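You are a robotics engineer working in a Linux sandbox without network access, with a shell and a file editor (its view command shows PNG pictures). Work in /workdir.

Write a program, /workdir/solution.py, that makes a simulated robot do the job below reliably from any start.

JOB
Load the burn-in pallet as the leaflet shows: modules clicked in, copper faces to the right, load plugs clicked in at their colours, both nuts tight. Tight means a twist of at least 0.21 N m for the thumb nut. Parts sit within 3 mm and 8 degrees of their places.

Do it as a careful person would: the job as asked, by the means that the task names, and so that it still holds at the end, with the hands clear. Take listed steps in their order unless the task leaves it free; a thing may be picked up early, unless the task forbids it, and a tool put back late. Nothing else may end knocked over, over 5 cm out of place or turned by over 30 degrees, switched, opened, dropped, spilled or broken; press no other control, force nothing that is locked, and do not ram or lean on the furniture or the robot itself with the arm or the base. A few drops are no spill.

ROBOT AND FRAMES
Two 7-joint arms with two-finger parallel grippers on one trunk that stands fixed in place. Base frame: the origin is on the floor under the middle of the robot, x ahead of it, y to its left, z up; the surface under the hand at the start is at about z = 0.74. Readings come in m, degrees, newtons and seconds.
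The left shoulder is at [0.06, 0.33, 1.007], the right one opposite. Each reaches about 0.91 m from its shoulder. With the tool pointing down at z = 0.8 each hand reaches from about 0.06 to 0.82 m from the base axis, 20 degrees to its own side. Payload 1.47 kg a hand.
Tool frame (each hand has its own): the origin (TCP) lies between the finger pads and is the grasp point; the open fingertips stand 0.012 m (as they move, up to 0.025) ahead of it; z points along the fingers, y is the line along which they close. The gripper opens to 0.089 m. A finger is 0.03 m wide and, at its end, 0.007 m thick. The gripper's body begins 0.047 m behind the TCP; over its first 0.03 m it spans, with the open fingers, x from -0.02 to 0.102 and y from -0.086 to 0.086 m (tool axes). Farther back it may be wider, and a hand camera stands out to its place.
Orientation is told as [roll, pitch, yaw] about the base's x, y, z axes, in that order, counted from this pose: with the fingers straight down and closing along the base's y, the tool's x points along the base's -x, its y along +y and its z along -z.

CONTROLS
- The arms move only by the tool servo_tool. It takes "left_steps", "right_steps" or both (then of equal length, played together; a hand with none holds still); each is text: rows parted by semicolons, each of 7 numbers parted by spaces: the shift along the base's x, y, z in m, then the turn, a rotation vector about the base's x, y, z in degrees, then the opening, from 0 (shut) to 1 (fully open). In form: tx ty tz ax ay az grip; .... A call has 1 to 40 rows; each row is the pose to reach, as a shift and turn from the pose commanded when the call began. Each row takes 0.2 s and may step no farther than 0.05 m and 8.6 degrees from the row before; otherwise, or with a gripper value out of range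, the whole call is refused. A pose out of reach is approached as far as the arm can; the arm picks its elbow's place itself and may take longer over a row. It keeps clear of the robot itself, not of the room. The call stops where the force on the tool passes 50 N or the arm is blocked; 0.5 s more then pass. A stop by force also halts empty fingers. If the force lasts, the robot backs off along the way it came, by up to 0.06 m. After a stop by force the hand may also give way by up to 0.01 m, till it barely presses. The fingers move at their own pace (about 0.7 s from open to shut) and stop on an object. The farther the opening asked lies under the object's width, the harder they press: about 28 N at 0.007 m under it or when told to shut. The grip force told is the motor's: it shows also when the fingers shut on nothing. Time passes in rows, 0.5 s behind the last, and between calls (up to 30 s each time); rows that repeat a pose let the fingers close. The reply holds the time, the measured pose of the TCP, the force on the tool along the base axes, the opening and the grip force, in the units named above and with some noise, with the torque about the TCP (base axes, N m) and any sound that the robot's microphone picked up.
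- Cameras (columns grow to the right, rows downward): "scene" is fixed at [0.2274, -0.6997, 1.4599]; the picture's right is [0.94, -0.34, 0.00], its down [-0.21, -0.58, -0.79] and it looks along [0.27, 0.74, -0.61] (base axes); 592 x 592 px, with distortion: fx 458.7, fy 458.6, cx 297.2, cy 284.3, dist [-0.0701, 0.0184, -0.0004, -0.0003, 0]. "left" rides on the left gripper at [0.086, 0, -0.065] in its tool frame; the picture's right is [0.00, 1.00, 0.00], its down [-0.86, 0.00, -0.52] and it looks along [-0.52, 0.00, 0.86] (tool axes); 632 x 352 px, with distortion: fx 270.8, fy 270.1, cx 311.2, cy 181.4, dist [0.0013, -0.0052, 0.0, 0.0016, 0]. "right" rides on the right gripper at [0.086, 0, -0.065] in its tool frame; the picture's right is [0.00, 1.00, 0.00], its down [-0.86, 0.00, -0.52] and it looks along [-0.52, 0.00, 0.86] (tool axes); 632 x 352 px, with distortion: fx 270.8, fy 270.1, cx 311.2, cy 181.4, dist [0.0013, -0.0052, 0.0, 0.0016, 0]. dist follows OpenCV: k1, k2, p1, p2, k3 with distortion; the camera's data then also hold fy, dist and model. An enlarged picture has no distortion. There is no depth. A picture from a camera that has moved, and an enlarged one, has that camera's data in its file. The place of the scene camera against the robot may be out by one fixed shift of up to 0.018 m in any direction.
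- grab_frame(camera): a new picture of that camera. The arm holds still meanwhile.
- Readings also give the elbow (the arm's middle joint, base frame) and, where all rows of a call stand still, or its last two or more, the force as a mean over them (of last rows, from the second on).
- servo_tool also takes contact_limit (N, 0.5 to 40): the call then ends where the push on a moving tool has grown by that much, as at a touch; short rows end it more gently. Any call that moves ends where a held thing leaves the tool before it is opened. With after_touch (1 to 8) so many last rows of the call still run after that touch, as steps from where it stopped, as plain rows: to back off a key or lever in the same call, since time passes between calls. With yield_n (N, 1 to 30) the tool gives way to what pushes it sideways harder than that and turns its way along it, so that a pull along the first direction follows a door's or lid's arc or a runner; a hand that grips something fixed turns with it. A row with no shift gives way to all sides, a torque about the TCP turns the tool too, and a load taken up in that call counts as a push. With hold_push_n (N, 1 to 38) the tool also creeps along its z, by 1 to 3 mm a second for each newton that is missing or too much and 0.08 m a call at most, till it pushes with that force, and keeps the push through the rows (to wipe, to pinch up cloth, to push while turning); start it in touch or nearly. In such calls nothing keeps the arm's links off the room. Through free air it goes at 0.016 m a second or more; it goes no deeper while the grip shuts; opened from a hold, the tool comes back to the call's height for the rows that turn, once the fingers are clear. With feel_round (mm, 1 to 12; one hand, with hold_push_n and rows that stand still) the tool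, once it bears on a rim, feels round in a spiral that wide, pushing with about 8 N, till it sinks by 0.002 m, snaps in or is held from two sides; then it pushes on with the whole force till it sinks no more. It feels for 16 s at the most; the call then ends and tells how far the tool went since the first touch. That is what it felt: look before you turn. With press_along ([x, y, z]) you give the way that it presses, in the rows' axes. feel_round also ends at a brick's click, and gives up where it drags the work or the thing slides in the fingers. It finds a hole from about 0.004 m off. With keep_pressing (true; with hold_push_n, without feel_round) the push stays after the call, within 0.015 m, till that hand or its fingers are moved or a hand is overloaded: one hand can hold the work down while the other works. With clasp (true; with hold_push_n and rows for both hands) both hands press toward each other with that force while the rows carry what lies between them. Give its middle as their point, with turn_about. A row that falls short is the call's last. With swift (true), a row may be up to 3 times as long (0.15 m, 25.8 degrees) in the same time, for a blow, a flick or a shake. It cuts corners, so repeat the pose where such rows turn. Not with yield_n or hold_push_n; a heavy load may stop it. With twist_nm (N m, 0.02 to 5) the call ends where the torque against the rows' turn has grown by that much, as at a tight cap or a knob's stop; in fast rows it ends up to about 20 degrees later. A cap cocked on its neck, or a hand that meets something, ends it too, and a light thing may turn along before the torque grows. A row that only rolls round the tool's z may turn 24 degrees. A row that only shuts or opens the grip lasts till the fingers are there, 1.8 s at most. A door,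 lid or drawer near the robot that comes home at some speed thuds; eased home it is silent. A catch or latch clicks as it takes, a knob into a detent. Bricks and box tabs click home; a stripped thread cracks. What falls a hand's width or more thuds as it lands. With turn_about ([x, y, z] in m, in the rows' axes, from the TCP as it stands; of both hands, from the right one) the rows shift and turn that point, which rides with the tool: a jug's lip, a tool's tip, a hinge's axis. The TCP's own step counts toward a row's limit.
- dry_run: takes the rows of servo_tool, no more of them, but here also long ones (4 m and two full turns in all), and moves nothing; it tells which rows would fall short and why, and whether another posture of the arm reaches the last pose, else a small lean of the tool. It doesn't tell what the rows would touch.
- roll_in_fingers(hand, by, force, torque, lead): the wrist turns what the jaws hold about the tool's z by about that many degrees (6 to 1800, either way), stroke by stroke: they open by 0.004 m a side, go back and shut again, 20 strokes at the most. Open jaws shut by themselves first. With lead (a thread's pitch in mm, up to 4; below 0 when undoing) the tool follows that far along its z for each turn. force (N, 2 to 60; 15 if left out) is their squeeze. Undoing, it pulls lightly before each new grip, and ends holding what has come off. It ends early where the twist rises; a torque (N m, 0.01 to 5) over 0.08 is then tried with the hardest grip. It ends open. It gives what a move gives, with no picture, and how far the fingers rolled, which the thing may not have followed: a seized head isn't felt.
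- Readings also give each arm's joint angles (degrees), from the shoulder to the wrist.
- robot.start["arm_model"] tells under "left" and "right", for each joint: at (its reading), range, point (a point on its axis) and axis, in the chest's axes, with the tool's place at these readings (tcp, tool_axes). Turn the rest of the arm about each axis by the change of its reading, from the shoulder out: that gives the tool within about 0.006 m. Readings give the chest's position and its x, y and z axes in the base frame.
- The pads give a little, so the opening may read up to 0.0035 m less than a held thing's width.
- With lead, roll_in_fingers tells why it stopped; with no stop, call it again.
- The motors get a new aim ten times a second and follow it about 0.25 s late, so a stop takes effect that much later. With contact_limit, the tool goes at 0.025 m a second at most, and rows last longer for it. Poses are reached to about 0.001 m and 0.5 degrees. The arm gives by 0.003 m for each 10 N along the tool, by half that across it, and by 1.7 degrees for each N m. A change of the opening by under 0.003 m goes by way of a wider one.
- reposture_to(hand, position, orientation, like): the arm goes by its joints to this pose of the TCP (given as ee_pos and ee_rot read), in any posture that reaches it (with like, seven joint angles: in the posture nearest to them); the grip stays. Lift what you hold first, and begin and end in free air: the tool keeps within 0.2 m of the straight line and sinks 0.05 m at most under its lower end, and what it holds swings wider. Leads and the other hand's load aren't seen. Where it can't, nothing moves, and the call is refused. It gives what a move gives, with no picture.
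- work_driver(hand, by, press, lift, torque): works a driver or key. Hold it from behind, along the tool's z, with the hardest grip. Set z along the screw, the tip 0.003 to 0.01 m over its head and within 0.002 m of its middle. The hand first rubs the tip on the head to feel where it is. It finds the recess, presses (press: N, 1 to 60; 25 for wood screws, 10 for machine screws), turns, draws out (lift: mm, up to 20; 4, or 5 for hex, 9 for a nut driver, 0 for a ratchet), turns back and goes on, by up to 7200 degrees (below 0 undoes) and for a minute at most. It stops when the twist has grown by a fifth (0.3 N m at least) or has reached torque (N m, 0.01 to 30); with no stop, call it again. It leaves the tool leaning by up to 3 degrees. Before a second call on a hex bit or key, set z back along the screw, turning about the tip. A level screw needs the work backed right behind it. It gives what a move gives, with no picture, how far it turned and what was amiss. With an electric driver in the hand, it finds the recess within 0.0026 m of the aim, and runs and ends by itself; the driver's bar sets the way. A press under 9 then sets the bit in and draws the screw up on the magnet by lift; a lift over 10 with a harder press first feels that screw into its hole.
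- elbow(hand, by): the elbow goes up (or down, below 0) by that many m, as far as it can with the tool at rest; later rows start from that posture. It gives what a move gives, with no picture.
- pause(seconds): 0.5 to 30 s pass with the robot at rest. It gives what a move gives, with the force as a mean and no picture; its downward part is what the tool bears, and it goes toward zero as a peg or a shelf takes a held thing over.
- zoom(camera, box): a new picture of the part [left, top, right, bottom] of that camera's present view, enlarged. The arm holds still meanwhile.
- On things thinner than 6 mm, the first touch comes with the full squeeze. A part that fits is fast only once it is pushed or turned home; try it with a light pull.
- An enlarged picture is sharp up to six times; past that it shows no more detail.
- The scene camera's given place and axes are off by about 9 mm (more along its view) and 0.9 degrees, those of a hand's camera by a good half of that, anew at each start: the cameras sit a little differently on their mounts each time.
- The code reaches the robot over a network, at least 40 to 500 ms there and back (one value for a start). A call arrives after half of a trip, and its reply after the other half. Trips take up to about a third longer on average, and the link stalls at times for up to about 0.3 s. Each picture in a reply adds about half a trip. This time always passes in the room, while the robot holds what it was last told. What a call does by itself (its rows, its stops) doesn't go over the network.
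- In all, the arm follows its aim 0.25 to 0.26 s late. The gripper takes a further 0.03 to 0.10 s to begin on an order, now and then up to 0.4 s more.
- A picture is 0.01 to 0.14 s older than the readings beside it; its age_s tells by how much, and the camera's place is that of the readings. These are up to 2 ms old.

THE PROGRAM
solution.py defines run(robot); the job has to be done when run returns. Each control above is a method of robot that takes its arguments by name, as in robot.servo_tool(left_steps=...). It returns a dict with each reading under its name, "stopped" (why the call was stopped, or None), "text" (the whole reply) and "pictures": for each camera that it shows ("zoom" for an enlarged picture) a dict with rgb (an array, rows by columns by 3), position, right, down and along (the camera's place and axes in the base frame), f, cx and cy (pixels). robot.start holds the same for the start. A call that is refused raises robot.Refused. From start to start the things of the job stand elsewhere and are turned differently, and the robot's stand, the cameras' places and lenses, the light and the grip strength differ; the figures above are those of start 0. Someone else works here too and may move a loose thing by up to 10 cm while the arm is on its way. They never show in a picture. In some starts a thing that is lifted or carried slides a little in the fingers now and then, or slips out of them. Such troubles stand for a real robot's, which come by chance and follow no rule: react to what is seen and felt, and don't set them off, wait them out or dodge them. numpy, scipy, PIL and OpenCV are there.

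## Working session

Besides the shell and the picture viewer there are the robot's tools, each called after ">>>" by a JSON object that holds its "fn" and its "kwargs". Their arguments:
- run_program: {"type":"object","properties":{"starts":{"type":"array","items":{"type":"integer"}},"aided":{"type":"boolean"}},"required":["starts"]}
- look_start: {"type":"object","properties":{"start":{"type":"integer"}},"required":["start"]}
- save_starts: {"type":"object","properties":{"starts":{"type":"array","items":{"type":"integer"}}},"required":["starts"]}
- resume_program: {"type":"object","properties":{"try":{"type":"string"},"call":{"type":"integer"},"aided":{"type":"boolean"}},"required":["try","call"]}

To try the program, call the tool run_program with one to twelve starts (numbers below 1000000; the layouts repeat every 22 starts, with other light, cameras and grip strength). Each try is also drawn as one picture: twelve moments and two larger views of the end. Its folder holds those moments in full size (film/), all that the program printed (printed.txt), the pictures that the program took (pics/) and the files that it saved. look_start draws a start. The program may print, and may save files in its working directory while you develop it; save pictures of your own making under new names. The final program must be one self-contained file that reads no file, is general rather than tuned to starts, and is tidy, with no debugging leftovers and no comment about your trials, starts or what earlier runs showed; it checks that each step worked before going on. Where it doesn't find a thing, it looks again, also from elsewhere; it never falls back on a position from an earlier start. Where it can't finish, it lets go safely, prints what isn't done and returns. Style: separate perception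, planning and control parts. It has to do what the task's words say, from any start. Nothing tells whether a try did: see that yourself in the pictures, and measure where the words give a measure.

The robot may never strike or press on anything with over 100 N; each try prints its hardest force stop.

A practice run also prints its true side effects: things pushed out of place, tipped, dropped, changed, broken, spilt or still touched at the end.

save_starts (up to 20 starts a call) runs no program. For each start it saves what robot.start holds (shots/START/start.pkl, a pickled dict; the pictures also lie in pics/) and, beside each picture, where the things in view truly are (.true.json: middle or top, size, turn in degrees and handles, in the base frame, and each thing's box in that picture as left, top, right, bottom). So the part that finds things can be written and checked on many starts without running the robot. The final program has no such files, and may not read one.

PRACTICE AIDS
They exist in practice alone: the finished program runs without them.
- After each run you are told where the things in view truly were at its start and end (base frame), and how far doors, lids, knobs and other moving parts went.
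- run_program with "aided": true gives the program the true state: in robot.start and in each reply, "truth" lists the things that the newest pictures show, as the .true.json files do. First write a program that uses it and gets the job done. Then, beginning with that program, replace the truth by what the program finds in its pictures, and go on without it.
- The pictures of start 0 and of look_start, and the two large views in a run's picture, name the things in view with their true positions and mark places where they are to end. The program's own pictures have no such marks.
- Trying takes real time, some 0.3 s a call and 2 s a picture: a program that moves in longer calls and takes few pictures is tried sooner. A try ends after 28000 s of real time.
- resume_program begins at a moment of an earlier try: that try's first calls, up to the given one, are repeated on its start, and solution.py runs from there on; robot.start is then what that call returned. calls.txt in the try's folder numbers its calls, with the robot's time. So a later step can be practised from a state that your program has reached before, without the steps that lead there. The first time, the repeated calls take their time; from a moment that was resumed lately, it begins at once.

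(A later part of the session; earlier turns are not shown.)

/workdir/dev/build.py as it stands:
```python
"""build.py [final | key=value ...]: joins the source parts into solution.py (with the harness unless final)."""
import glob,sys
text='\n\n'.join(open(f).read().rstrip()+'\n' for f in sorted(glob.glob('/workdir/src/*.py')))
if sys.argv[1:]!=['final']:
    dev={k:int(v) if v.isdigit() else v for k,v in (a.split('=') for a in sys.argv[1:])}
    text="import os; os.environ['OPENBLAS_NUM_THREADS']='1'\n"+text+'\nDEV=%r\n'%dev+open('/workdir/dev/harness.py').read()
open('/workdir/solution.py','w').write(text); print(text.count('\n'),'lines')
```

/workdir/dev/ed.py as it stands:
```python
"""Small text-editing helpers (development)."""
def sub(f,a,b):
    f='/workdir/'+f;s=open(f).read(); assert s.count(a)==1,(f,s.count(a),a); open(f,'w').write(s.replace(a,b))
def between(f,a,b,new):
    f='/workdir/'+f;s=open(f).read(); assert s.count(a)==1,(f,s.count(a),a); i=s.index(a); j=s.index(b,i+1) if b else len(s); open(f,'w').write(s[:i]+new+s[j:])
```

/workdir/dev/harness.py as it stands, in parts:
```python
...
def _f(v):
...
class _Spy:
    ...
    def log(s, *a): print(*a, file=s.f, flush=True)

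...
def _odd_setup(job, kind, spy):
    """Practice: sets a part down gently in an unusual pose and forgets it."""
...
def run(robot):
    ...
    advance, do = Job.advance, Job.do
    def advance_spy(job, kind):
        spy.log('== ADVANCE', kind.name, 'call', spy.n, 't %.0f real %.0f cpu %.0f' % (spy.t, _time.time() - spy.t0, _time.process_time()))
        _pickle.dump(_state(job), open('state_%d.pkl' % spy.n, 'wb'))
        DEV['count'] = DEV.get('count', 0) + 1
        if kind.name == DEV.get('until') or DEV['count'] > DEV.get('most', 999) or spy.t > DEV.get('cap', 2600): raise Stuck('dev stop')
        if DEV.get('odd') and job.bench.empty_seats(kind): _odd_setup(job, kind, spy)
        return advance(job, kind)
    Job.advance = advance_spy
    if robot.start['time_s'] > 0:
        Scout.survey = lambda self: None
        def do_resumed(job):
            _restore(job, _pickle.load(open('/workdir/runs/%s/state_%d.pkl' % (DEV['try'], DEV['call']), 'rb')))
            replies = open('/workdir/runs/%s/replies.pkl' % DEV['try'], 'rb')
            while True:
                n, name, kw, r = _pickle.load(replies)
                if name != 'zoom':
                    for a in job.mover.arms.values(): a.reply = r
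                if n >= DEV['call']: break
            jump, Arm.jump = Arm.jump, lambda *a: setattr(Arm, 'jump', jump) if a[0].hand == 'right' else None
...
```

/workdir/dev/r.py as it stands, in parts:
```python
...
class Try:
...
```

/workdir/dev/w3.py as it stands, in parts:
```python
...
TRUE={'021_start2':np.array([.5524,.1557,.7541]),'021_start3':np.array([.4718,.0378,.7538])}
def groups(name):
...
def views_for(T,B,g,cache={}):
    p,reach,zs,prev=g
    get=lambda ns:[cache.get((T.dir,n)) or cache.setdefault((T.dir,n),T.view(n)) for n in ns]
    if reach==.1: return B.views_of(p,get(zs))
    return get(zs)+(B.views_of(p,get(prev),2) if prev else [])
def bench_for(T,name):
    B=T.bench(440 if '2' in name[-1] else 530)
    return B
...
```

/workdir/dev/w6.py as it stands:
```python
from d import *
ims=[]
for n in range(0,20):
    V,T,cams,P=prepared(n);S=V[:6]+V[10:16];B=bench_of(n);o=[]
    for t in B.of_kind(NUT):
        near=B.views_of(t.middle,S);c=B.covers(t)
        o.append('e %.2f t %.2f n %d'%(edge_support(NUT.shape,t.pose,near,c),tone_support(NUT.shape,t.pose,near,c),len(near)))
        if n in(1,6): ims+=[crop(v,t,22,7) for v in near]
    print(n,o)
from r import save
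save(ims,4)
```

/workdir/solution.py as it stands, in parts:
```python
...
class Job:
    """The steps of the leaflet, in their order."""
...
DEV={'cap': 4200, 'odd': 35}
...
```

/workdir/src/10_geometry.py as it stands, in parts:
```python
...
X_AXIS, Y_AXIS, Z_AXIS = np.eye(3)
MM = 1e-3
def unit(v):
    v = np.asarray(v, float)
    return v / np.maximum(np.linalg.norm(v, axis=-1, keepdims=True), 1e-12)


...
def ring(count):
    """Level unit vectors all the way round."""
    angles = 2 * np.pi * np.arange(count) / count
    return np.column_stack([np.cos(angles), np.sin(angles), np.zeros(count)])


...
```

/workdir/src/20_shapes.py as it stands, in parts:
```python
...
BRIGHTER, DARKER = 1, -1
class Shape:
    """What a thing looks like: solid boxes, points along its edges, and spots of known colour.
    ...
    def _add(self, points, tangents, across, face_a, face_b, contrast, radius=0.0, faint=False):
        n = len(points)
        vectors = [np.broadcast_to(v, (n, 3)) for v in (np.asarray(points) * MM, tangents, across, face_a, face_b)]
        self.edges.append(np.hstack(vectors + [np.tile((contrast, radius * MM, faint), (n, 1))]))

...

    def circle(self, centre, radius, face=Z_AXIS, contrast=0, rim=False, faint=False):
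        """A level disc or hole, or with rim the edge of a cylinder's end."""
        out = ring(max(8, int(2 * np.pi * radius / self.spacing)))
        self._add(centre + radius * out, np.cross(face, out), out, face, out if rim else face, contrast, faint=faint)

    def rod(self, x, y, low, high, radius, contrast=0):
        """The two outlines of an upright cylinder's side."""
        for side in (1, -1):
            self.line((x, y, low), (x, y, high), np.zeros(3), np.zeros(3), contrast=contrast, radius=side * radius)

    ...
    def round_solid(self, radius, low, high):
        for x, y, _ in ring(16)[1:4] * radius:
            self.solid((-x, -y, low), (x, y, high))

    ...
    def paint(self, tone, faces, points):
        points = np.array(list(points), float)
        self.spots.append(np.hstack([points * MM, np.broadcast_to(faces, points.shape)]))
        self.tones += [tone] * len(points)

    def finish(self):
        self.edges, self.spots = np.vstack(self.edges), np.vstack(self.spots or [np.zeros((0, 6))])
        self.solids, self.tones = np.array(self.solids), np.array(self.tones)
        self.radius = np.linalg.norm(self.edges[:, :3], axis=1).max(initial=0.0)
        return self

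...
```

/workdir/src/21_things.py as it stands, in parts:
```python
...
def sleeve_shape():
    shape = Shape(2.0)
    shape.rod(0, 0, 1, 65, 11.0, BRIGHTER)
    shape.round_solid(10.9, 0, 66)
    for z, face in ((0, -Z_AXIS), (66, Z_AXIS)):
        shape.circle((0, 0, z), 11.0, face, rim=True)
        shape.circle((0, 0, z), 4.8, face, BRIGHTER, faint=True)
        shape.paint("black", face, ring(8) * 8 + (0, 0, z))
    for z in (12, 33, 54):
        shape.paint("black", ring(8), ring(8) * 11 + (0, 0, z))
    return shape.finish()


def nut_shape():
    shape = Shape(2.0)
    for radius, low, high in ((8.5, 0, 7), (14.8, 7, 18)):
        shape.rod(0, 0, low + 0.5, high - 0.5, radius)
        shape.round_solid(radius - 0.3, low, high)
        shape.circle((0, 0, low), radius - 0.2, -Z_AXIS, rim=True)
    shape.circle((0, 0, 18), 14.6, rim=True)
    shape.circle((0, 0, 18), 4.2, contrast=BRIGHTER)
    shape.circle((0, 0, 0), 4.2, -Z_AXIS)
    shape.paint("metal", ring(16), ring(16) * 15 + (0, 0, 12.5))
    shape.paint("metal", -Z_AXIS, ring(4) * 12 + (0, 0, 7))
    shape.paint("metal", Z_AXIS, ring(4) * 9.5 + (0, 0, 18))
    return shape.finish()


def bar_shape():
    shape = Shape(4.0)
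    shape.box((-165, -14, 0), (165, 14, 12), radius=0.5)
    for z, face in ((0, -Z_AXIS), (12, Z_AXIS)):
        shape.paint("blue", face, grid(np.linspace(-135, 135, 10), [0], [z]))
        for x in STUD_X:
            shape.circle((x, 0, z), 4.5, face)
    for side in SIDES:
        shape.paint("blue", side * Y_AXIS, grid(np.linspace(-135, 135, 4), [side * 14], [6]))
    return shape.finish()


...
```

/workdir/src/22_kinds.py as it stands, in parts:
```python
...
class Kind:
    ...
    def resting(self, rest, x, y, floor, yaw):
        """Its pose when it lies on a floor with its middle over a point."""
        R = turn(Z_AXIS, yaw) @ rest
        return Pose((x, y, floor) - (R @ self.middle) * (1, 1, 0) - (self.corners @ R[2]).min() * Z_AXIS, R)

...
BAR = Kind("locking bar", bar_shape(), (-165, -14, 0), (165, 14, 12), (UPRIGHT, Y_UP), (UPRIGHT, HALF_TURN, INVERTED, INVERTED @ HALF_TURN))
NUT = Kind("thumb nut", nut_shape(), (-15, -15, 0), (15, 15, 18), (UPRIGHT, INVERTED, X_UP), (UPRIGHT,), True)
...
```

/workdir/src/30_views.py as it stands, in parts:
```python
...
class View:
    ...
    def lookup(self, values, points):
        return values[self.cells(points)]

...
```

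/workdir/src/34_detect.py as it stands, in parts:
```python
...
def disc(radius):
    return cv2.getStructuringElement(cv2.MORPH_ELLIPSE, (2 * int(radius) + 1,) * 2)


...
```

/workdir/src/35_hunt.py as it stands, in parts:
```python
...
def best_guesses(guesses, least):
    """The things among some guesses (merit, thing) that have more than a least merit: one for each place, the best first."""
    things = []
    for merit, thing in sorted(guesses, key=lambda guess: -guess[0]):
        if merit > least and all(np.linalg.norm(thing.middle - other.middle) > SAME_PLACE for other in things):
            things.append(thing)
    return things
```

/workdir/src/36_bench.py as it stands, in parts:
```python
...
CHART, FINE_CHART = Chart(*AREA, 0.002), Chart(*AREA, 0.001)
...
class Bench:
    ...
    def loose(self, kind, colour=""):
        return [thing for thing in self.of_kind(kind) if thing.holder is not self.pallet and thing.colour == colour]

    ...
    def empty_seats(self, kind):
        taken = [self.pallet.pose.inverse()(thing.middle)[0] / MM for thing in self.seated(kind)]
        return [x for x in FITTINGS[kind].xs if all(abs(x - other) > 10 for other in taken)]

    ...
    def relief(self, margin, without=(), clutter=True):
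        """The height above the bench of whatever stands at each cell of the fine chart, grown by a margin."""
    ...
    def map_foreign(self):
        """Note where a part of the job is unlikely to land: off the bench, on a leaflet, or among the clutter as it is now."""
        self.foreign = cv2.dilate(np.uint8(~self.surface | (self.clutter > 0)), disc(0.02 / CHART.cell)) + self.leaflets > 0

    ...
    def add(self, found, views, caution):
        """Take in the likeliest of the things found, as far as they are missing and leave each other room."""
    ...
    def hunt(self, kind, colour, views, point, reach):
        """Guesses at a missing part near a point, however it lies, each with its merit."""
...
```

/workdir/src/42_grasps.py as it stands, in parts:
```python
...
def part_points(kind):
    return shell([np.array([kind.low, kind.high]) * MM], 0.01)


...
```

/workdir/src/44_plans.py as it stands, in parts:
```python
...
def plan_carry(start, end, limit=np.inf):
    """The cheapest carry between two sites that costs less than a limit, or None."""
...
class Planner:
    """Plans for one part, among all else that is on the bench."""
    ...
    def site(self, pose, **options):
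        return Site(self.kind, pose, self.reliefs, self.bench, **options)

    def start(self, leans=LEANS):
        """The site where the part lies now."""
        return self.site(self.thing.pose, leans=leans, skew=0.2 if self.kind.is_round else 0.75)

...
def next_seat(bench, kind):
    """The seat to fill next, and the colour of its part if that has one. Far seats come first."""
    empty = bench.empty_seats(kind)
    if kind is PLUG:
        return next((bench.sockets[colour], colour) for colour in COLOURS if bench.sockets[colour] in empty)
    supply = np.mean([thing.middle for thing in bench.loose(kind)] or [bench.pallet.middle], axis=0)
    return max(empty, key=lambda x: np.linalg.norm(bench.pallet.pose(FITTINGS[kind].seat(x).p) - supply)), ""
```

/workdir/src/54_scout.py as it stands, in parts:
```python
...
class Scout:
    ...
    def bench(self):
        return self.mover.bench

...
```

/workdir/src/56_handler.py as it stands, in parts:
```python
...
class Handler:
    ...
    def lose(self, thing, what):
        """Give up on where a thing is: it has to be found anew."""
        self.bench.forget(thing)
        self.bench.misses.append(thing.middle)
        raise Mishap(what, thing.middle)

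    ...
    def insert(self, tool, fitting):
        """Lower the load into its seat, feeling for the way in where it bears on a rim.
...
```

View /tmp/m.png

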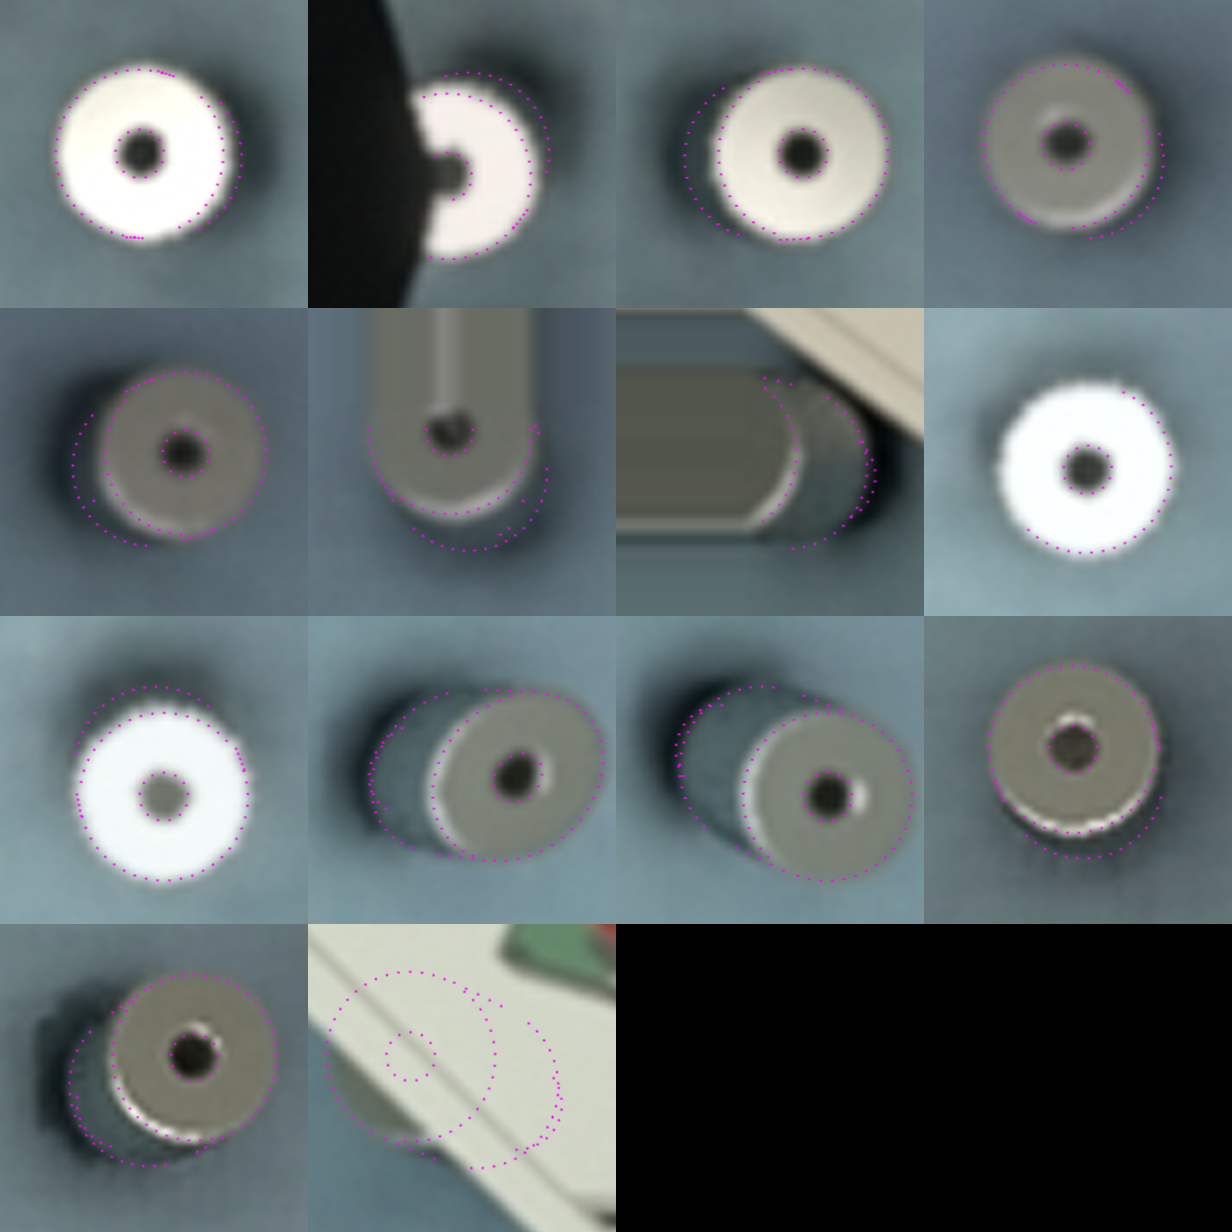

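```bash
cd /workdir; python3 - <<'E'
import sys; sys.path.insert(0,'dev')
from ed import *
between('src/20_shapes.py','    def circle(self','    def rod(','''    def circle(self, centre, radius, face=Z_AXIS, contrast=0, faint=False):
        """A level disc or hole."""
        out = ring(max(8, int(2 * np.pi * radius / self.spacing)))
        self._add(centre + radius * out, np.cross(face, out), out, face, face, contrast, faint=faint)

    def rim(self, z, radius, face, undercut=0.0):
        """The edge of an upright cylinder's end. With an undercut it does not count when seen steeply from the other end."""
        out = ring(int(2 * np.pi * radius / self.spacing))
        self._add(z * Z_AXIS + radius * out, np.cross(face, out), out, face, unit(out + undercut * face), 0)

''')
sub('src/21_things.py','shape.circle((0, 0, z), 11.0, face, rim=True)','shape.rim(z, 11.0, face)')
between('src/21_things.py','def nut_shape','def bar_shape','''def nut_shape():
    shape = Shape(2.0)
    for radius, low, high in ((8.5, 0, 7), (14.9, 7, 18)):
        shape.rod(0, 0, low + 0.5, high - 0.5, radius)
        shape.round_solid(radius - 0.4, low, high)
        shape.rim(low, radius - 0.2, -Z_AXIS, undercut=0.55)
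    shape.rim(18, 14.6, Z_AXIS)
    shape.circle((0, 0, 18), 4.3, contrast=BRIGHTER)
    shape.circle((0, 0, 0), 4.3, -Z_AXIS)
    shape.paint("metal", ring(12), ring(12) * 15 + (0, 0, 12.5))
    shape.paint("metal", -Z_AXIS, ring(6) * 12 + (0, 0, 7))
    shape.paint("metal", Z_AXIS, ring(6) * 9.5 + (0, 0, 18))
    return shape.finish()


''')
E
grep -n "rim=" src/*.py; cd dev; sed -i 's/        near=B.views_of(t.middle,S);c=B.covers(t)/        near=B.views_of(t.middle,S);c=B.covers(t);t.pose=settle_on_edges(NUT,t.pose,near,c)[0]/' w6.py; python3 w6.py; cat > w7.py <<'E'
from w3 import *
name=sys.argv[1];T=Try(name);B=bench_for(T,name)
now=B.clutter;B.clutter=T.bench(0).clutter;B.map_foreign();B.clutter=now
seen=set()
for k,g in enumerate(groups(name)):
    key=(tuple(np.round(g[0][:2]/.03)),g[1])
    if key in seen: continue
    seen.add(key);V=views_for(T,B,g);p,reach=g[:2];r=B.hunt(NUT,'',V,p,reach)
    o=['%.2f%s %s'%(m,' TRUE' if np.linalg.norm(t.middle-TRUE[name])<.008 else '',(t.middle*1e3).round()) for t in best_guesses(r,.42) for m,u in r if u is t]
    if o: print(k,(p[:2]*1e3).round(),reach,len(V),' | '.join(o),flush=True)
E
(python3 w7.py 021_start2 > /tmp/a2.txt 2>&1 &  python3 w7.py 021_start3 > /tmp/a3.txt 2>&1; wait); cat /tmp/a2.txt; echo; cat /tmp/a3.txt
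```

```text
0 ['e 0.87 t 1.00 n 4', 'e 0.78 t 1.00 n 4']
1 ['e 0.86 t 1.00 n 3', 'e 0.73 t 1.00 n 4']
2 ['e 0.85 t 0.94 n 4', 'e 0.82 t 1.00 n 4']
3 ['e 0.76 t 1.00 n 4', 'e 0.82 t 1.00 n 4']
4 ['e 0.89 t 1.00 n 2', 'e 0.80 t 1.00 n 2']
5 ['e 0.80 t 0.97 n 4', 'e 0.83 t 0.87 n 4']
6 ['e 0.76 t 0.90 n 4', 'e 0.58 t 1.00 n 3']
7 ['e 0.82 t 1.00 n 4', 'e 0.86 t 0.94 n 4']
8 ['e 0.77 t 1.00 n 4', 'e 0.84 t 0.94 n 4']
9 ['e 0.88 t 1.00 n 3', 'e 0.78 t 1.00 n 4']
10 ['e 0.81 t 1.00 n 4', 'e 0.84 t 0.92 n 4']
11 ['e 0.83 t 1.00 n 3', 'e 0.78 t 0.97 n 4']
12 ['e 0.86 t 1.00 n 4', 'e 0.76 t 1.00 n 4']
13 ['e 0.79 t 1.00 n 4', 'e 0.86 t 1.00 n 3']
14 ['e 0.71 t 0.92 n 4', 'e 0.84 t 0.97 n 4']
15 ['e 0.79 t 1.00 n 4', 'e 0.86 t 1.00 n 4']
16 ['e 0.78 t 1.00 n 2', 'e 0.81 t 1.00 n 4']
17 ['e 0.82 t 1.00 n 4', 'e 0.82 t 1.00 n 4']
18 ['e 0.86 t 0.97 n 4', 'e 0.81 t 0.97 n 4']
19 ['e 0.84 t 1.00 n 4', 'e 0.77 t 1.00 n 2']
0 [550. 148.] 0.17 3 0.56 TRUE [552. 156. 754.] | 0.52 [509.  84. 767.] | 0.48 [576.  91. 813.] | 0.48 [580.  23. 811.]
1 [578.  36.] 0.04 5 0.43 [582.  28. 824.]
7 [ 450. -650.] 0.1 2 0.65 [ 518. -655.  755.] | 0.46 [ 521. -699.  755.]
10 [450. -50.] 0.1 4 0.47 [567.  -4. 814.] | 0.45 [563. -39. 821.]
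11 [450. 150.] 0.1 4 0.70 TRUE [552. 156. 753.]
14 [ 650. -650.] 0.1 2 0.53 [ 580. -655.  755.]
16 [ 650. -250.] 0.1 4 0.85 [ 612. -174.  840.]
17 [650. -50.] 0.1 4 0.51 [636.  52. 825.] | 0.48 [640. -20. 832.] | 0.45 [642. -85. 823.]
18 [650. 150.] 0.1 4 0.74 TRUE [552. 156. 753.] | 0.53 [644.  63. 808.] | 0.47 [582.  58. 835.]
25 [ 524. -655.] 0.04 5 0.53 [ 515. -658.  755.]
26 [ 515. -663.] 0.17 3 0.48 [ 523. -662.  755.]
28 [ 580. -662.] 0.17 3 0.52 [ 590. -824.  755.] | 0.50 [ 554. -829.  758.] | 0.42 [ 579. -657.  755.]
29 [ 590. -817.] 0.04 5 0.59 [ 578. -828.  755.] | 0.42 [ 621. -799.  749.]
139 [586.  61.] 0.17 3 0.80 TRUE [553. 156. 751.] | 0.57 [581.  31. 815.] | 0.51 [581. -16. 817.] | 0.44 [586.  72. 826.]
140 [577.  80.] 0.04 5 0.51 [580.  74. 818.] | 0.50 [580.  32. 816.]
141 [ 587. -109.] 0.17 3 0.65 [ 613. -174.  840.] | 0.52 [584. -28. 820.] | 0.50 [579. -75. 821.] | 0.46 [578.  18. 812.]

0 [506.  38.] 0.17 3 0.48 [593. 177. 813.] | 0.47 [587.  71. 815.]
1 [586.  20.] 0.04 5 0.44 [589.  29. 816.]
7 [ 450. -650.] 0.1 2 0.44 [ 547. -684.  755.] | 0.42 [ 515. -555.  755.]
8 [ 450. -450.] 0.1 3 0.43 [ 522. -506.  755.]
10 [450. -50.] 0.1 4 0.69 TRUE [472.  38. 755.]
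11 [450. 150.] 0.1 4 0.77 TRUE [471.  38. 755.]
15 [ 650. -650.] 0.1 2 0.47 [ 619. -636.  758.] | 0.43 [ 544. -679.  761.]
18 [650. -50.] 0.1 4 0.47 [561.  34. 789.] | 0.46 [647.  35. 815.] | 0.44 [663.  45. 771.]
19 [650. 150.] 0.1 4 0.53 [650.  67. 815.] | 0.51 [661. 174. 813.] | 0.48 [591. 169. 814.] | 0.44 [654. 131. 821.]
20 [650. 350.] 0.1 4 0.47 [595. 220. 822.] | 0.42 [656. 216. 811.]
23 [ 850. -450.] 0.1 2 0.45 [ 808. -510.  757.] | 0.43 [ 824. -506.  803.]
```

```bash
cd /workdir; python3 - <<'E'
import sys; sys.path.insert(0,'dev')
from ed import *
between('src/36_bench.py','        self.foreign = cv2.dilate(','\n    def unknown_spots','''        inside = ndimage.binary_erosion(self.surface, iterations=5)
        self.foreign = ~inside | (self.leaflets + cv2.dilate(self.clutter, disc(0.04 / CHART.cell)) > 0)
''')
between('dev/harness.py','def _odd_setup','_real_run = run','''def _odd_setup(job, kind, spy):
    """Practice: sets a part down gently in an unusual pose and forgets it."""
    B = job.bench; rng = DEV.setdefault('rng', np.random.default_rng(int(B.pallet.pose.p[0] * 1e7) + DEV.get('seed', 0)))
    things = B.loose(kind, next_seat(B, kind)[1])
    tag = (kind.name, len(B.empty_seats(kind)))
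    if not things or kind is BAR or DEV.get('tag') == tag or kind.name not in DEV.get('kinds', kind.name): return
    DEV['tag'] = tag
    if rng.random() * 100 > DEV['odd']: return
    thing = things[rng.integers(len(things))]; planner = Planner(B, thing); start = planner.start(); relief = B.relief(0.0, without=[thing])
    for _ in range(60):
        on_edge = rng.random() < 0.6
        rest = kind.rests[rng.integers(len(kind.rests))]
        if on_edge:
            k = rng.integers(2); local = rng.uniform(-1, 1, 3) * (170, 85, 0); local[k] = np.sign(local[k]) * ((170, 85)[k] + rng.uniform(2, 7))
            x, y, _ = B.pallet.pose(local * MM)
        else: x, y = rng.uniform(.3, .65), rng.uniform(-.35, .45)
        if not on_edge and rest is kind.rests[0]: continue
        pose = kind.resting(rest, x, y, B.floor + 0.014 * on_edge, rng.uniform(0, 360))
        if FINE_CHART.lookup(relief, pose(part_points(kind))).max() > (0.0145 if on_edge else 0) or x < .27: continue
        carry = plan_carry(start, planner.site(pose))
        if carry:
            spy.log('== ODD', _f(thing), 'edge' * on_edge, _f(pose), 'up', pose.R[2])
            job.handler.run(thing, carry, None)
            job.handler.lose(thing, 'practice pose')


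''')
E
cp -r src old/src_022; grep -n "ADVANCE" runs/020_start16/log.txt runs/019_start10/log.txt | grep -E "sleeve|bar|nut"; head -5 runs/020_start16/calls.txt; sed -n '300,304p' runs/020_start16/calls.txt
```

```text
runs/020_start16/log.txt:678:== ADVANCE sleeve call 404 t 1050 real 1227 cpu 152
runs/020_start16/log.txt:707:== ADVANCE sleeve call 421 t 1098 real 1293 cpu 159
runs/020_start16/log.txt:731:== ADVANCE sleeve call 434 t 1126 real 1330 cpu 161
runs/020_start16/log.txt:732:== ADVANCE locking bar call 434 t 1126 real 1330 cpu 161
runs/020_start16/log.txt:753:== ADVANCE locking bar call 447 t 1161 real 1371 cpu 167
runs/020_start16/log.txt:784:== ADVANCE locking bar call 465 t 1201 real 1421 cpu 169
runs/020_start16/log.txt:785:== ADVANCE thumb nut call 465 t 1201 real 1421 cpu 169
runs/020_start16/log.txt:822:== ADVANCE thumb nut call 485 t 1388 real 1737 cpu 172
runs/020_start16/log.txt:846:== ADVANCE thumb nut call 500 t 1426 real 1777 cpu 177
runs/020_start16/log.txt:875:== ADVANCE thumb nut call 516 t 1605 real 2085 cpu 179
runs/019_start10/log.txt:574:== ADVANCE sleeve call 342 t 938 real 1038 cpu 123
runs/019_start10/log.txt:601:== ADVANCE sleeve call 357 t 981 real 1074 cpu 127
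runs/019_start10/log.txt:625:== ADVANCE sleeve call 370 t 1014 real 1108 cpu 128
runs/019_start10/log.txt:626:== ADVANCE locking bar call 370 t 1014 real 1108 cpu 128
runs/019_start10/log.txt:651:== ADVANCE locking bar call 386 t 1061 real 1148 cpu 132
runs/019_start10/log.txt:684:== ADVANCE locking bar call 405 t 1108 real 1192 cpu 134
runs/019_start10/log.txt:685:== ADVANCE thumb nut call 405 t 1108 real 1192 cpu 134
runs/019_start10/log.txt:714:== ADVANCE thumb nut call 421 t 1295 real 1515 cpu 135
runs/019_start10/log.txt:745:== ADVANCE thumb nut call 438 t 1472 real 1798 cpu 137
1 3.5 s reposture_to
2 6.9 s reposture_to
3 9.1 s servo_tool
4 9.2 s zoom
5 10.9 s servo_tool
300 761.8 s zoom
301 764.9 s servo_tool
302 766.1 s servo_tool
303 768.0 s servo_tool
304 772.7 s servo_tool
```

```bash
cd /workdir; python3 - <<'E'
import sys; sys.path.insert(0,'dev')
from ed import *
sub('dev/harness.py',"    Job.advance = advance_spy\n","""    Job.advance = advance_spy
    load_all = Job.load_all
    Job.load_all = lambda job, kind: load_all(job, kind) if kind.name in DEV.get('only', kind.name) else None
""")
E
python3 dev/build.py odd=100 only="sleeve,locking bar,thumb nut" cap=2200; tail -c 300 solution.py; grep -n "^DEV" solution.py
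```

```text
3080 lines

    except Exception:
        spy.log(_tb.format_exc()); print('CRASH', _tb.format_exc()[-600:])
    import resource; spy.log('== MEM', resource.getrusage(resource.RUSAGE_SELF).ru_maxrss // 1024)
    spy.log('== END t %.0f real %.0f cpu %.0f' % (spy.t, _time.time() - spy.t0, _time.process_time()))
2861:DEV={'odd': 100, 'only': 'sleeve,locking bar,thumb nut', 'cap': 2200}
```

>>> {"fn": "run_program", "kwargs": {"starts": [2,3,8,11,14,17], "aided": true}}

```text
start 2: the program ran to its end; ended at 2235 s after 736 calls; force stops 0; side effects: none; picture: runs/022_start2/film.png
truly, at the start (base frame, m): burn-in pallet middle [0.589, -0.024, 0.793], turned -89.0 degrees; locking bar middle [0.758, -0.012, 0.746], turned -92.0 degrees; heat sink middle [0.429, -0.109, 0.767], turned 176.0 degrees; heat sink middle [0.52, -0.276, 0.767], turned 24.0 degrees; heat sink middle [0.669, -0.492, 0.767], turned -4.0 degrees; heat sink middle [0.613, -0.253, 0.767], turned 174.0 degrees; heat sink middle [0.871, -0.326, 0.767], turned 126.0 degrees; long sleeve middle [0.566, 0.228, 0.773], turned -12.0 degrees; long sleeve middle [0.313, 0.211, 0.773], turned 75.0 degrees; power module middle [0.43, 0.107, 0.761], turned 82.0 degrees; power module middle [0.408, 0.163, 0.761], turned -107.0 degrees; power module middle [0.518, 0.313, 0.761], turned -155.0 degrees; power module middle [0.729, 0.212, 0.761], turned 91.0 degrees; power module middle [0.653, 0.303, 0.761], turned -65.0 degrees; white load plug middle [0.834, -0.249, 0.748], turned -137.0 degrees; yellow load plug middle [0.78, -0.357, 0.748], turned 85.0 degrees
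truly, at the end (base frame, m): burn-in pallet middle [0.587, -0.024, 0.793], turned -89.0 degrees; locking bar middle [0.613, -0.023, 0.826], turned -89.0 degrees; heat sink middle [0.429, -0.109, 0.767], turned 176.0 degrees; heat sink middle [0.52, -0.276, 0.767], turned 24.0 degrees; heat sink middle [0.669, -0.492, 0.767], turned -4.0 degrees; heat sink middle [0.614, -0.253, 0.767], turned 173.0 degrees; heat sink middle [0.871, -0.326, 0.767], turned 126.0 degrees; long sleeve middle [0.614, -0.173, 0.787], turned -56.0 degrees; power module middle [0.43, 0.107, 0.761], turned 82.0 degrees; power module middle [0.408, 0.163, 0.761], turned -107.0 degrees; power module middle [0.518, 0.313, 0.761], turned -155.0 degrees; power module middle [0.729, 0.212, 0.761], turned 91.0 degrees; power module middle [0.653, 0.303, 0.761], turned -65.0 degrees; white load plug middle [0.834, -0.249, 0.748], turned -137.0 degrees; yellow load plug middle [0.78, -0.357, 0.748], turned 85.0 degrees; orange load plug middle [0.674, -0.392, 0.768], turned -5.0 degrees
Trouble: practice pose.
Trouble: practice pose.
Trouble: practice pose.
Trouble: practice pose.
Trouble: the thumb nut is not where it was.
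Stopped: dev stop.
Not done: 5 x power module, 5 x heat sink, 5 x load plug, 1 x thumb nut, tightening the nuts.

start 3: the program ran to its end; ended at 1999 s after 639 calls; force stops 0; side effects: none; picture: runs/022_start3/film.png
truly, at the start (base frame, m): burn-in pallet middle [0.6, 0.125, 0.793], turned -93.0 degrees; locking bar middle [0.755, 0.124, 0.746], turned -88.0 degrees; heat sink middle [0.532, -0.185, 0.767], turned -100.0 degrees; heat sink middle [0.417, 0.184, 0.767], turned -89.0 degrees; heat sink middle [0.365, -0.146, 0.767], turned -64.0 degrees; heat sink middle [0.689, -0.352, 0.767], turned 158.0 degrees; heat sink middle [0.34, -0.037, 0.767], turned -130.0 degrees; long sleeve middle [0.611, 0.551, 0.773], turned -43.0 degrees; long sleeve middle [0.346, 0.431, 0.773], turned -61.0 degrees; power module middle [0.365, 0.318, 0.761], turned 69.0 degrees; power module middle [0.551, 0.358, 0.761], turned -73.0 degrees; power module middle [0.427, 0.4, 0.761], turned 98.0 degrees; power module middle [0.669, 0.374, 0.761], turned -92.0 degrees; power module middle [0.664, 0.423, 0.761], turned 88.0 degrees; white load plug middle [0.505, -0.09, 0.748], turned -160.0 degrees; yellow load plug middle [0.617, -0.174, 0.748], turned -110.0 degrees
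truly, at the end (base frame, m): burn-in pallet middle [0.6, 0.125, 0.793], turned -93.0 degrees; locking bar middle [0.625, 0.124, 0.826], turned -93.0 degrees; heat sink middle [0.532, -0.185, 0.767], turned -100.0 degrees; heat sink middle [0.417, 0.184, 0.767], turned -89.0 degrees; heat sink middle [0.365, -0.146, 0.767], turned -64.0 degrees; heat sink middle [0.689, -0.352, 0.767], turned 158.0 degrees; heat sink middle [0.34, -0.037, 0.767], turned -130.0 degrees; long sleeve middle [0.633, 0.273, 0.787], turned -177.0 degrees; long sleeve middle [0.617, -0.026, 0.787], turned -4.0 degrees; power module middle [0.365, 0.318, 0.761], turned 69.0 degrees; power module middle [0.551, 0.358, 0.761], turned -73.0 degrees; power module middle [0.427, 0.4, 0.761], turned 98.0 degrees; power module middle [0.669, 0.374, 0.761], turned -92.0 degrees; power module middle [0.664, 0.423, 0.761], turned 88.0 degrees; white load plug middle [0.505, -0.09, 0.748], turned -160.0 degrees; yellow load plug middle [0.617, -0.174, 0.748], turned -110.0 degrees
Trouble: practice pose.
Trouble: practice pose.
Trouble: practice pose.
Trouble: the way is blocked.
Stopped: a thumb nut was not found.
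Not done: 5 x power module, 5 x heat sink, 5 x load plug, 1 x thumb nut, tightening the nuts.

start 8: the program ran to its end; ended at 2380 s after 707 calls; force stops 0; side effects: none; picture: runs/022_start8/film.png
truly, at the start (base frame, m): burn-in pallet middle [0.6, -0.03, 0.793], turned -92.0 degrees; locking bar middle [0.729, 0.003, 0.746], turned -91.0 degrees; heat sink middle [0.441, -0.388, 0.767], turned 96.0 degrees; heat sink middle [0.511, -0.245, 0.767], turned 157.0 degrees; heat sink middle [0.435, -0.308, 0.767], turned -75.0 degrees; heat sink middle [0.629, -0.451, 0.767], turned -20.0 degrees; heat sink middle [0.387, -0.087, 0.767], turned -172.0 degrees; long sleeve middle [0.579, 0.363, 0.773], turned -155.0 degrees; long sleeve middle [0.773, 0.364, 0.773], turned 176.0 degrees; power module middle [0.439, 0.18, 0.761], turned 77.0 degrees; power module middle [0.545, 0.238, 0.761], turned -96.0 degrees; power module middle [0.487, 0.311, 0.761], turned -145.0 degrees; power module middle [0.688, 0.236, 0.761], turned -82.0 degrees; power module middle [0.749, 0.306, 0.761], turned 64.0 degrees; white load plug middle [0.771, -0.314, 0.748], turned -166.0 degrees; yellow load plug middle [0.801, -0.44, 0.748], turned 94.0 degrees
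truly, at the end (base frame, m): burn-in pallet middle [0.6, -0.03, 0.793], turned -93.0 degrees; locking bar middle [0.729, 0.003, 0.746], turned -91.0 degrees; heat sink middle [0.441, -0.388, 0.767], turned 96.0 degrees; heat sink middle [0.511, -0.245, 0.767], turned 157.0 degrees; heat sink middle [0.435, -0.308, 0.767], turned -75.0 degrees; heat sink middle [0.629, -0.451, 0.767], turned -20.0 degrees; heat sink middle [0.387, -0.087, 0.767], turned -172.0 degrees; long sleeve middle [0.696, -0.168, 0.751], turned -4.0 degrees; long sleeve middle [0.617, -0.181, 0.787], turned 114.0 degrees; power module middle [0.439, 0.18, 0.761], turned 77.0 degrees; power module middle [0.545, 0.238, 0.761], turned -96.0 degrees; power module middle [0.487, 0.311, 0.761], turned -145.0 degrees; power module middle [0.688, 0.236, 0.761], turned -82.0 degrees; power module middle [0.749, 0.306, 0.761], turned 64.0 degrees; white load plug middle [0.771, -0.314, 0.748], turned -166.0 degrees; yellow load plug middle [0.801, -0.44, 0.748], turned 94.0 degrees
Trouble: practice pose.
Trouble: the sleeve cannot be reached.
Trouble: the sleeve cannot be reached.
Trouble: the sleeve cannot be reached.
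Trouble: the sleeve cannot be reached.
Trouble: the sleeve cannot be reached.
Trouble: the sleeve cannot be reached.
Trouble: the sleeve cannot be reached.
Trouble: the sleeve cannot be reached.
Stopped: dev stop.
Not done: 5 x power module, 5 x heat sink, 5 x load plug, 1 x sleeve, 1 x locking bar, 2 x thumb nut, tightening the nuts.

start 11: the program ran to its end; ended at 2327 s after 691 calls; force stops 0; side effects: none; picture: runs/022_start11/film.png
truly, at the start (base frame, m): burn-in pallet middle [0.532, 0.132, 0.793], turned -66.0 degrees; locking bar middle [0.742, 0.123, 0.746], turned -92.0 degrees; heat sink middle [0.804, -0.205, 0.767], turned 140.0 degrees; heat sink middle [0.42, -0.236, 0.767], turned -75.0 degrees; heat sink middle [0.49, -0.221, 0.767], turned -50.0 degrees; heat sink middle [0.367, -0.12, 0.767], turned -64.0 degrees; heat sink middle [0.777, -0.291, 0.767], turned -133.0 degrees; long sleeve middle [0.835, 0.487, 0.773], turned 177.0 degrees; long sleeve middle [0.534, 0.423, 0.773], turned 138.0 degrees; power module middle [0.406, 0.392, 0.761], turned -167.0 degrees; power module middle [0.593, 0.477, 0.761], turned -82.0 degrees; power module middle [0.56, 0.566, 0.761], turned 95.0 degrees; power module middle [0.64, 0.368, 0.761], turned -83.0 degrees; power module middle [0.744, 0.426, 0.761], turned -86.0 degrees; white load plug middle [0.744, -0.136, 0.748], turned 67.0 degrees; yellow load plug middle [0.744, -0.2, 0.748], turned -15.0 degrees
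truly, at the end (base frame, m): burn-in pallet middle [0.532, 0.133, 0.793], turned -66.0 degrees; locking bar middle [0.555, 0.144, 0.826], turned -66.0 degrees; heat sink middle [0.804, -0.205, 0.767], turned 140.0 degrees; heat sink middle [0.42, -0.236, 0.767], turned -75.0 degrees; heat sink middle [0.49, -0.221, 0.767], turned -50.0 degrees; heat sink middle [0.367, -0.12, 0.767], turned -64.0 degrees; heat sink middle [0.777, -0.291, 0.767], turned -133.0 degrees; long sleeve middle [0.617, 0.007, 0.787], turned 126.0 degrees; long sleeve middle [0.493, 0.279, 0.787], turned 136.0 degrees; power module middle [0.406, 0.392, 0.761], turned -167.0 degrees; power module middle [0.593, 0.477, 0.761], turned -82.0 degrees; power module middle [0.56, 0.566, 0.761], turned 95.0 degrees; power module middle [0.64, 0.368, 0.761], turned -83.0 degrees; power module middle [0.744, 0.426, 0.761], turned -86.0 degrees; white load plug middle [0.744, -0.136, 0.748], turned 67.0 degrees; yellow load plug middle [0.744, -0.2, 0.748], turned -15.0 degrees
Trouble: practice pose.
Trouble: practice pose.
Trouble: practice pose.
Trouble: the thumb nut slipped out of the fingers.
Trouble: the thumb nut slipped out of the fingers.
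Stopped: a thumb nut was not found.
Not done: 5 x power module, 5 x heat sink, 5 x load plug, 1 x thumb nut, tightening the nuts.

start 14: the program ran to its end; ended at 1263 s after 346 calls; force stops 0; side effects: none; picture: runs/022_start14/film.png
truly, at the start (base frame, m): burn-in pallet middle [0.542, -0.038, 0.793], turned -91.0 degrees; locking bar middle [0.748, -0.016, 0.746], turned -91.0 degrees; heat sink middle [0.343, -0.347, 0.767], turned -65.0 degrees; heat sink middle [0.523, -0.346, 0.767], turned 112.0 degrees; heat sink middle [0.599, -0.268, 0.767], turned -28.0 degrees; heat sink middle [0.506, -0.461, 0.767], turned 103.0 degrees; heat sink middle [0.759, -0.223, 0.767], turned 82.0 degrees; long sleeve middle [0.768, 0.375, 0.773], turned -102.0 degrees; long sleeve middle [0.746, 0.329, 0.773], turned -133.0 degrees; power module middle [0.426, 0.19, 0.761], turned 128.0 degrees; power module middle [0.51, 0.39, 0.761], turned -6.0 degrees; power module middle [0.583, 0.312, 0.761], turned -86.0 degrees; power module middle [0.572, 0.197, 0.761], turned -75.0 degrees; power module middle [0.667, 0.271, 0.761], turned -91.0 degrees; white load plug middle [0.669, -0.251, 0.768], turned 5.0 degrees; yellow load plug middle [0.651, -0.429, 0.748], turned 129.0 degrees
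truly, at the end (base frame, m): burn-in pallet middle [0.542, -0.038, 0.793], turned -91.0 degrees; locking bar middle [0.567, -0.037, 0.826], turned -91.0 degrees; heat sink middle [0.343, -0.347, 0.767], turned -65.0 degrees; heat sink middle [0.523, -0.346, 0.767], turned 112.0 degrees; heat sink middle [0.599, -0.268, 0.767], turned -28.0 degrees; heat sink middle [0.506, -0.461, 0.767], turned 103.0 degrees; heat sink middle [0.759, -0.223, 0.767], turned 82.0 degrees; long sleeve middle [0.569, 0.112, 0.787], turned 78.0 degrees; long sleeve middle [0.565, -0.188, 0.787], turned -179.0 degrees; power module middle [0.426, 0.19, 0.761], turned 128.0 degrees; power module middle [0.51, 0.39, 0.761], turned -6.0 degrees; power module middle [0.583, 0.312, 0.761], turned -86.0 degrees; power module middle [0.572, 0.197, 0.761], turned -75.0 degrees; power module middle [0.667, 0.271, 0.761], turned -91.0 degrees; white load plug middle [0.669, -0.251, 0.768], turned 5.0 degrees; yellow load plug middle [0.651, -0.429, 0.748], turned 129.0 degrees
Trouble: practice pose.
Trouble: practice pose.
Trouble: practice pose.
Trouble: practice pose.
Trouble: the thumb nut slipped out of the fingers.
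Not done: 5 x power module, 5 x heat sink, 5 x load plug.

start 17: the program ran to its end; ended at 1108 s after 308 calls; force stops 0; side effects: none; picture: runs/022_start17/film.png
truly, at the start (base frame, m): burn-in pallet middle [0.591, 0.1, 0.793], turned -89.0 degrees; locking bar middle [0.74, 0.094, 0.746], turned -81.0 degrees; heat sink middle [0.421, -0.066, 0.767], turned -8.0 degrees; heat sink middle [0.519, -0.376, 0.767], turned -170.0 degrees; heat sink middle [0.536, -0.218, 0.767], turned 2.0 degrees; heat sink middle [0.451, -0.225, 0.767], turned 44.0 degrees; heat sink middle [0.408, 0.159, 0.767], turned -93.0 degrees; long sleeve middle [0.838, 0.361, 0.773], turned -77.0 degrees; long sleeve middle [0.333, 0.16, 0.773], turned -152.0 degrees; power module middle [0.522, 0.337, 0.761], turned -107.0 degrees; power module middle [0.567, 0.422, 0.761], turned -102.0 degrees; power module middle [0.44, 0.435, 0.761], turned 115.0 degrees; power module middle [0.637, 0.306, 0.761], turned -92.0 degrees; power module middle [0.635, 0.356, 0.761], turned 92.0 degrees; white load plug middle [0.628, -0.119, 0.748], turned -129.0 degrees; yellow load plug middle [0.623, -0.267, 0.748], turned -95.0 degrees
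truly, at the end (base frame, m): burn-in pallet middle [0.588, 0.101, 0.793], turned -88.0 degrees; locking bar middle [0.613, 0.102, 0.826], turned -88.0 degrees; heat sink middle [0.421, -0.066, 0.767], turned -8.0 degrees; heat sink middle [0.519, -0.376, 0.767], turned -170.0 degrees; heat sink middle [0.536, -0.218, 0.767], turned 2.0 degrees; heat sink middle [0.451, -0.225, 0.767], turned 44.0 degrees; heat sink middle [0.408, 0.159, 0.767], turned -93.0 degrees; long sleeve middle [0.618, -0.048, 0.787], turned -104.0 degrees; long sleeve middle [0.608, 0.252, 0.787], turned -7.0 degrees; power module middle [0.522, 0.338, 0.761], turned -106.0 degrees; power module middle [0.567, 0.422, 0.761], turned -102.0 degrees; power module middle [0.44, 0.435, 0.761], turned 115.0 degrees; power module middle [0.637, 0.306, 0.761], turned -92.0 degrees; power module middle [0.635, 0.356, 0.761], turned 92.0 degrees; white load plug middle [0.628, -0.119, 0.748], turned -129.0 degrees; yellow load plug middle [0.623, -0.267, 0.748], turned -95.0 degrees
Trouble: practice pose.
Trouble: practice pose.
Trouble: practice pose.
Trouble: practice pose.
Not done: 5 x power module, 5 x heat sink, 5 x load plug.
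```

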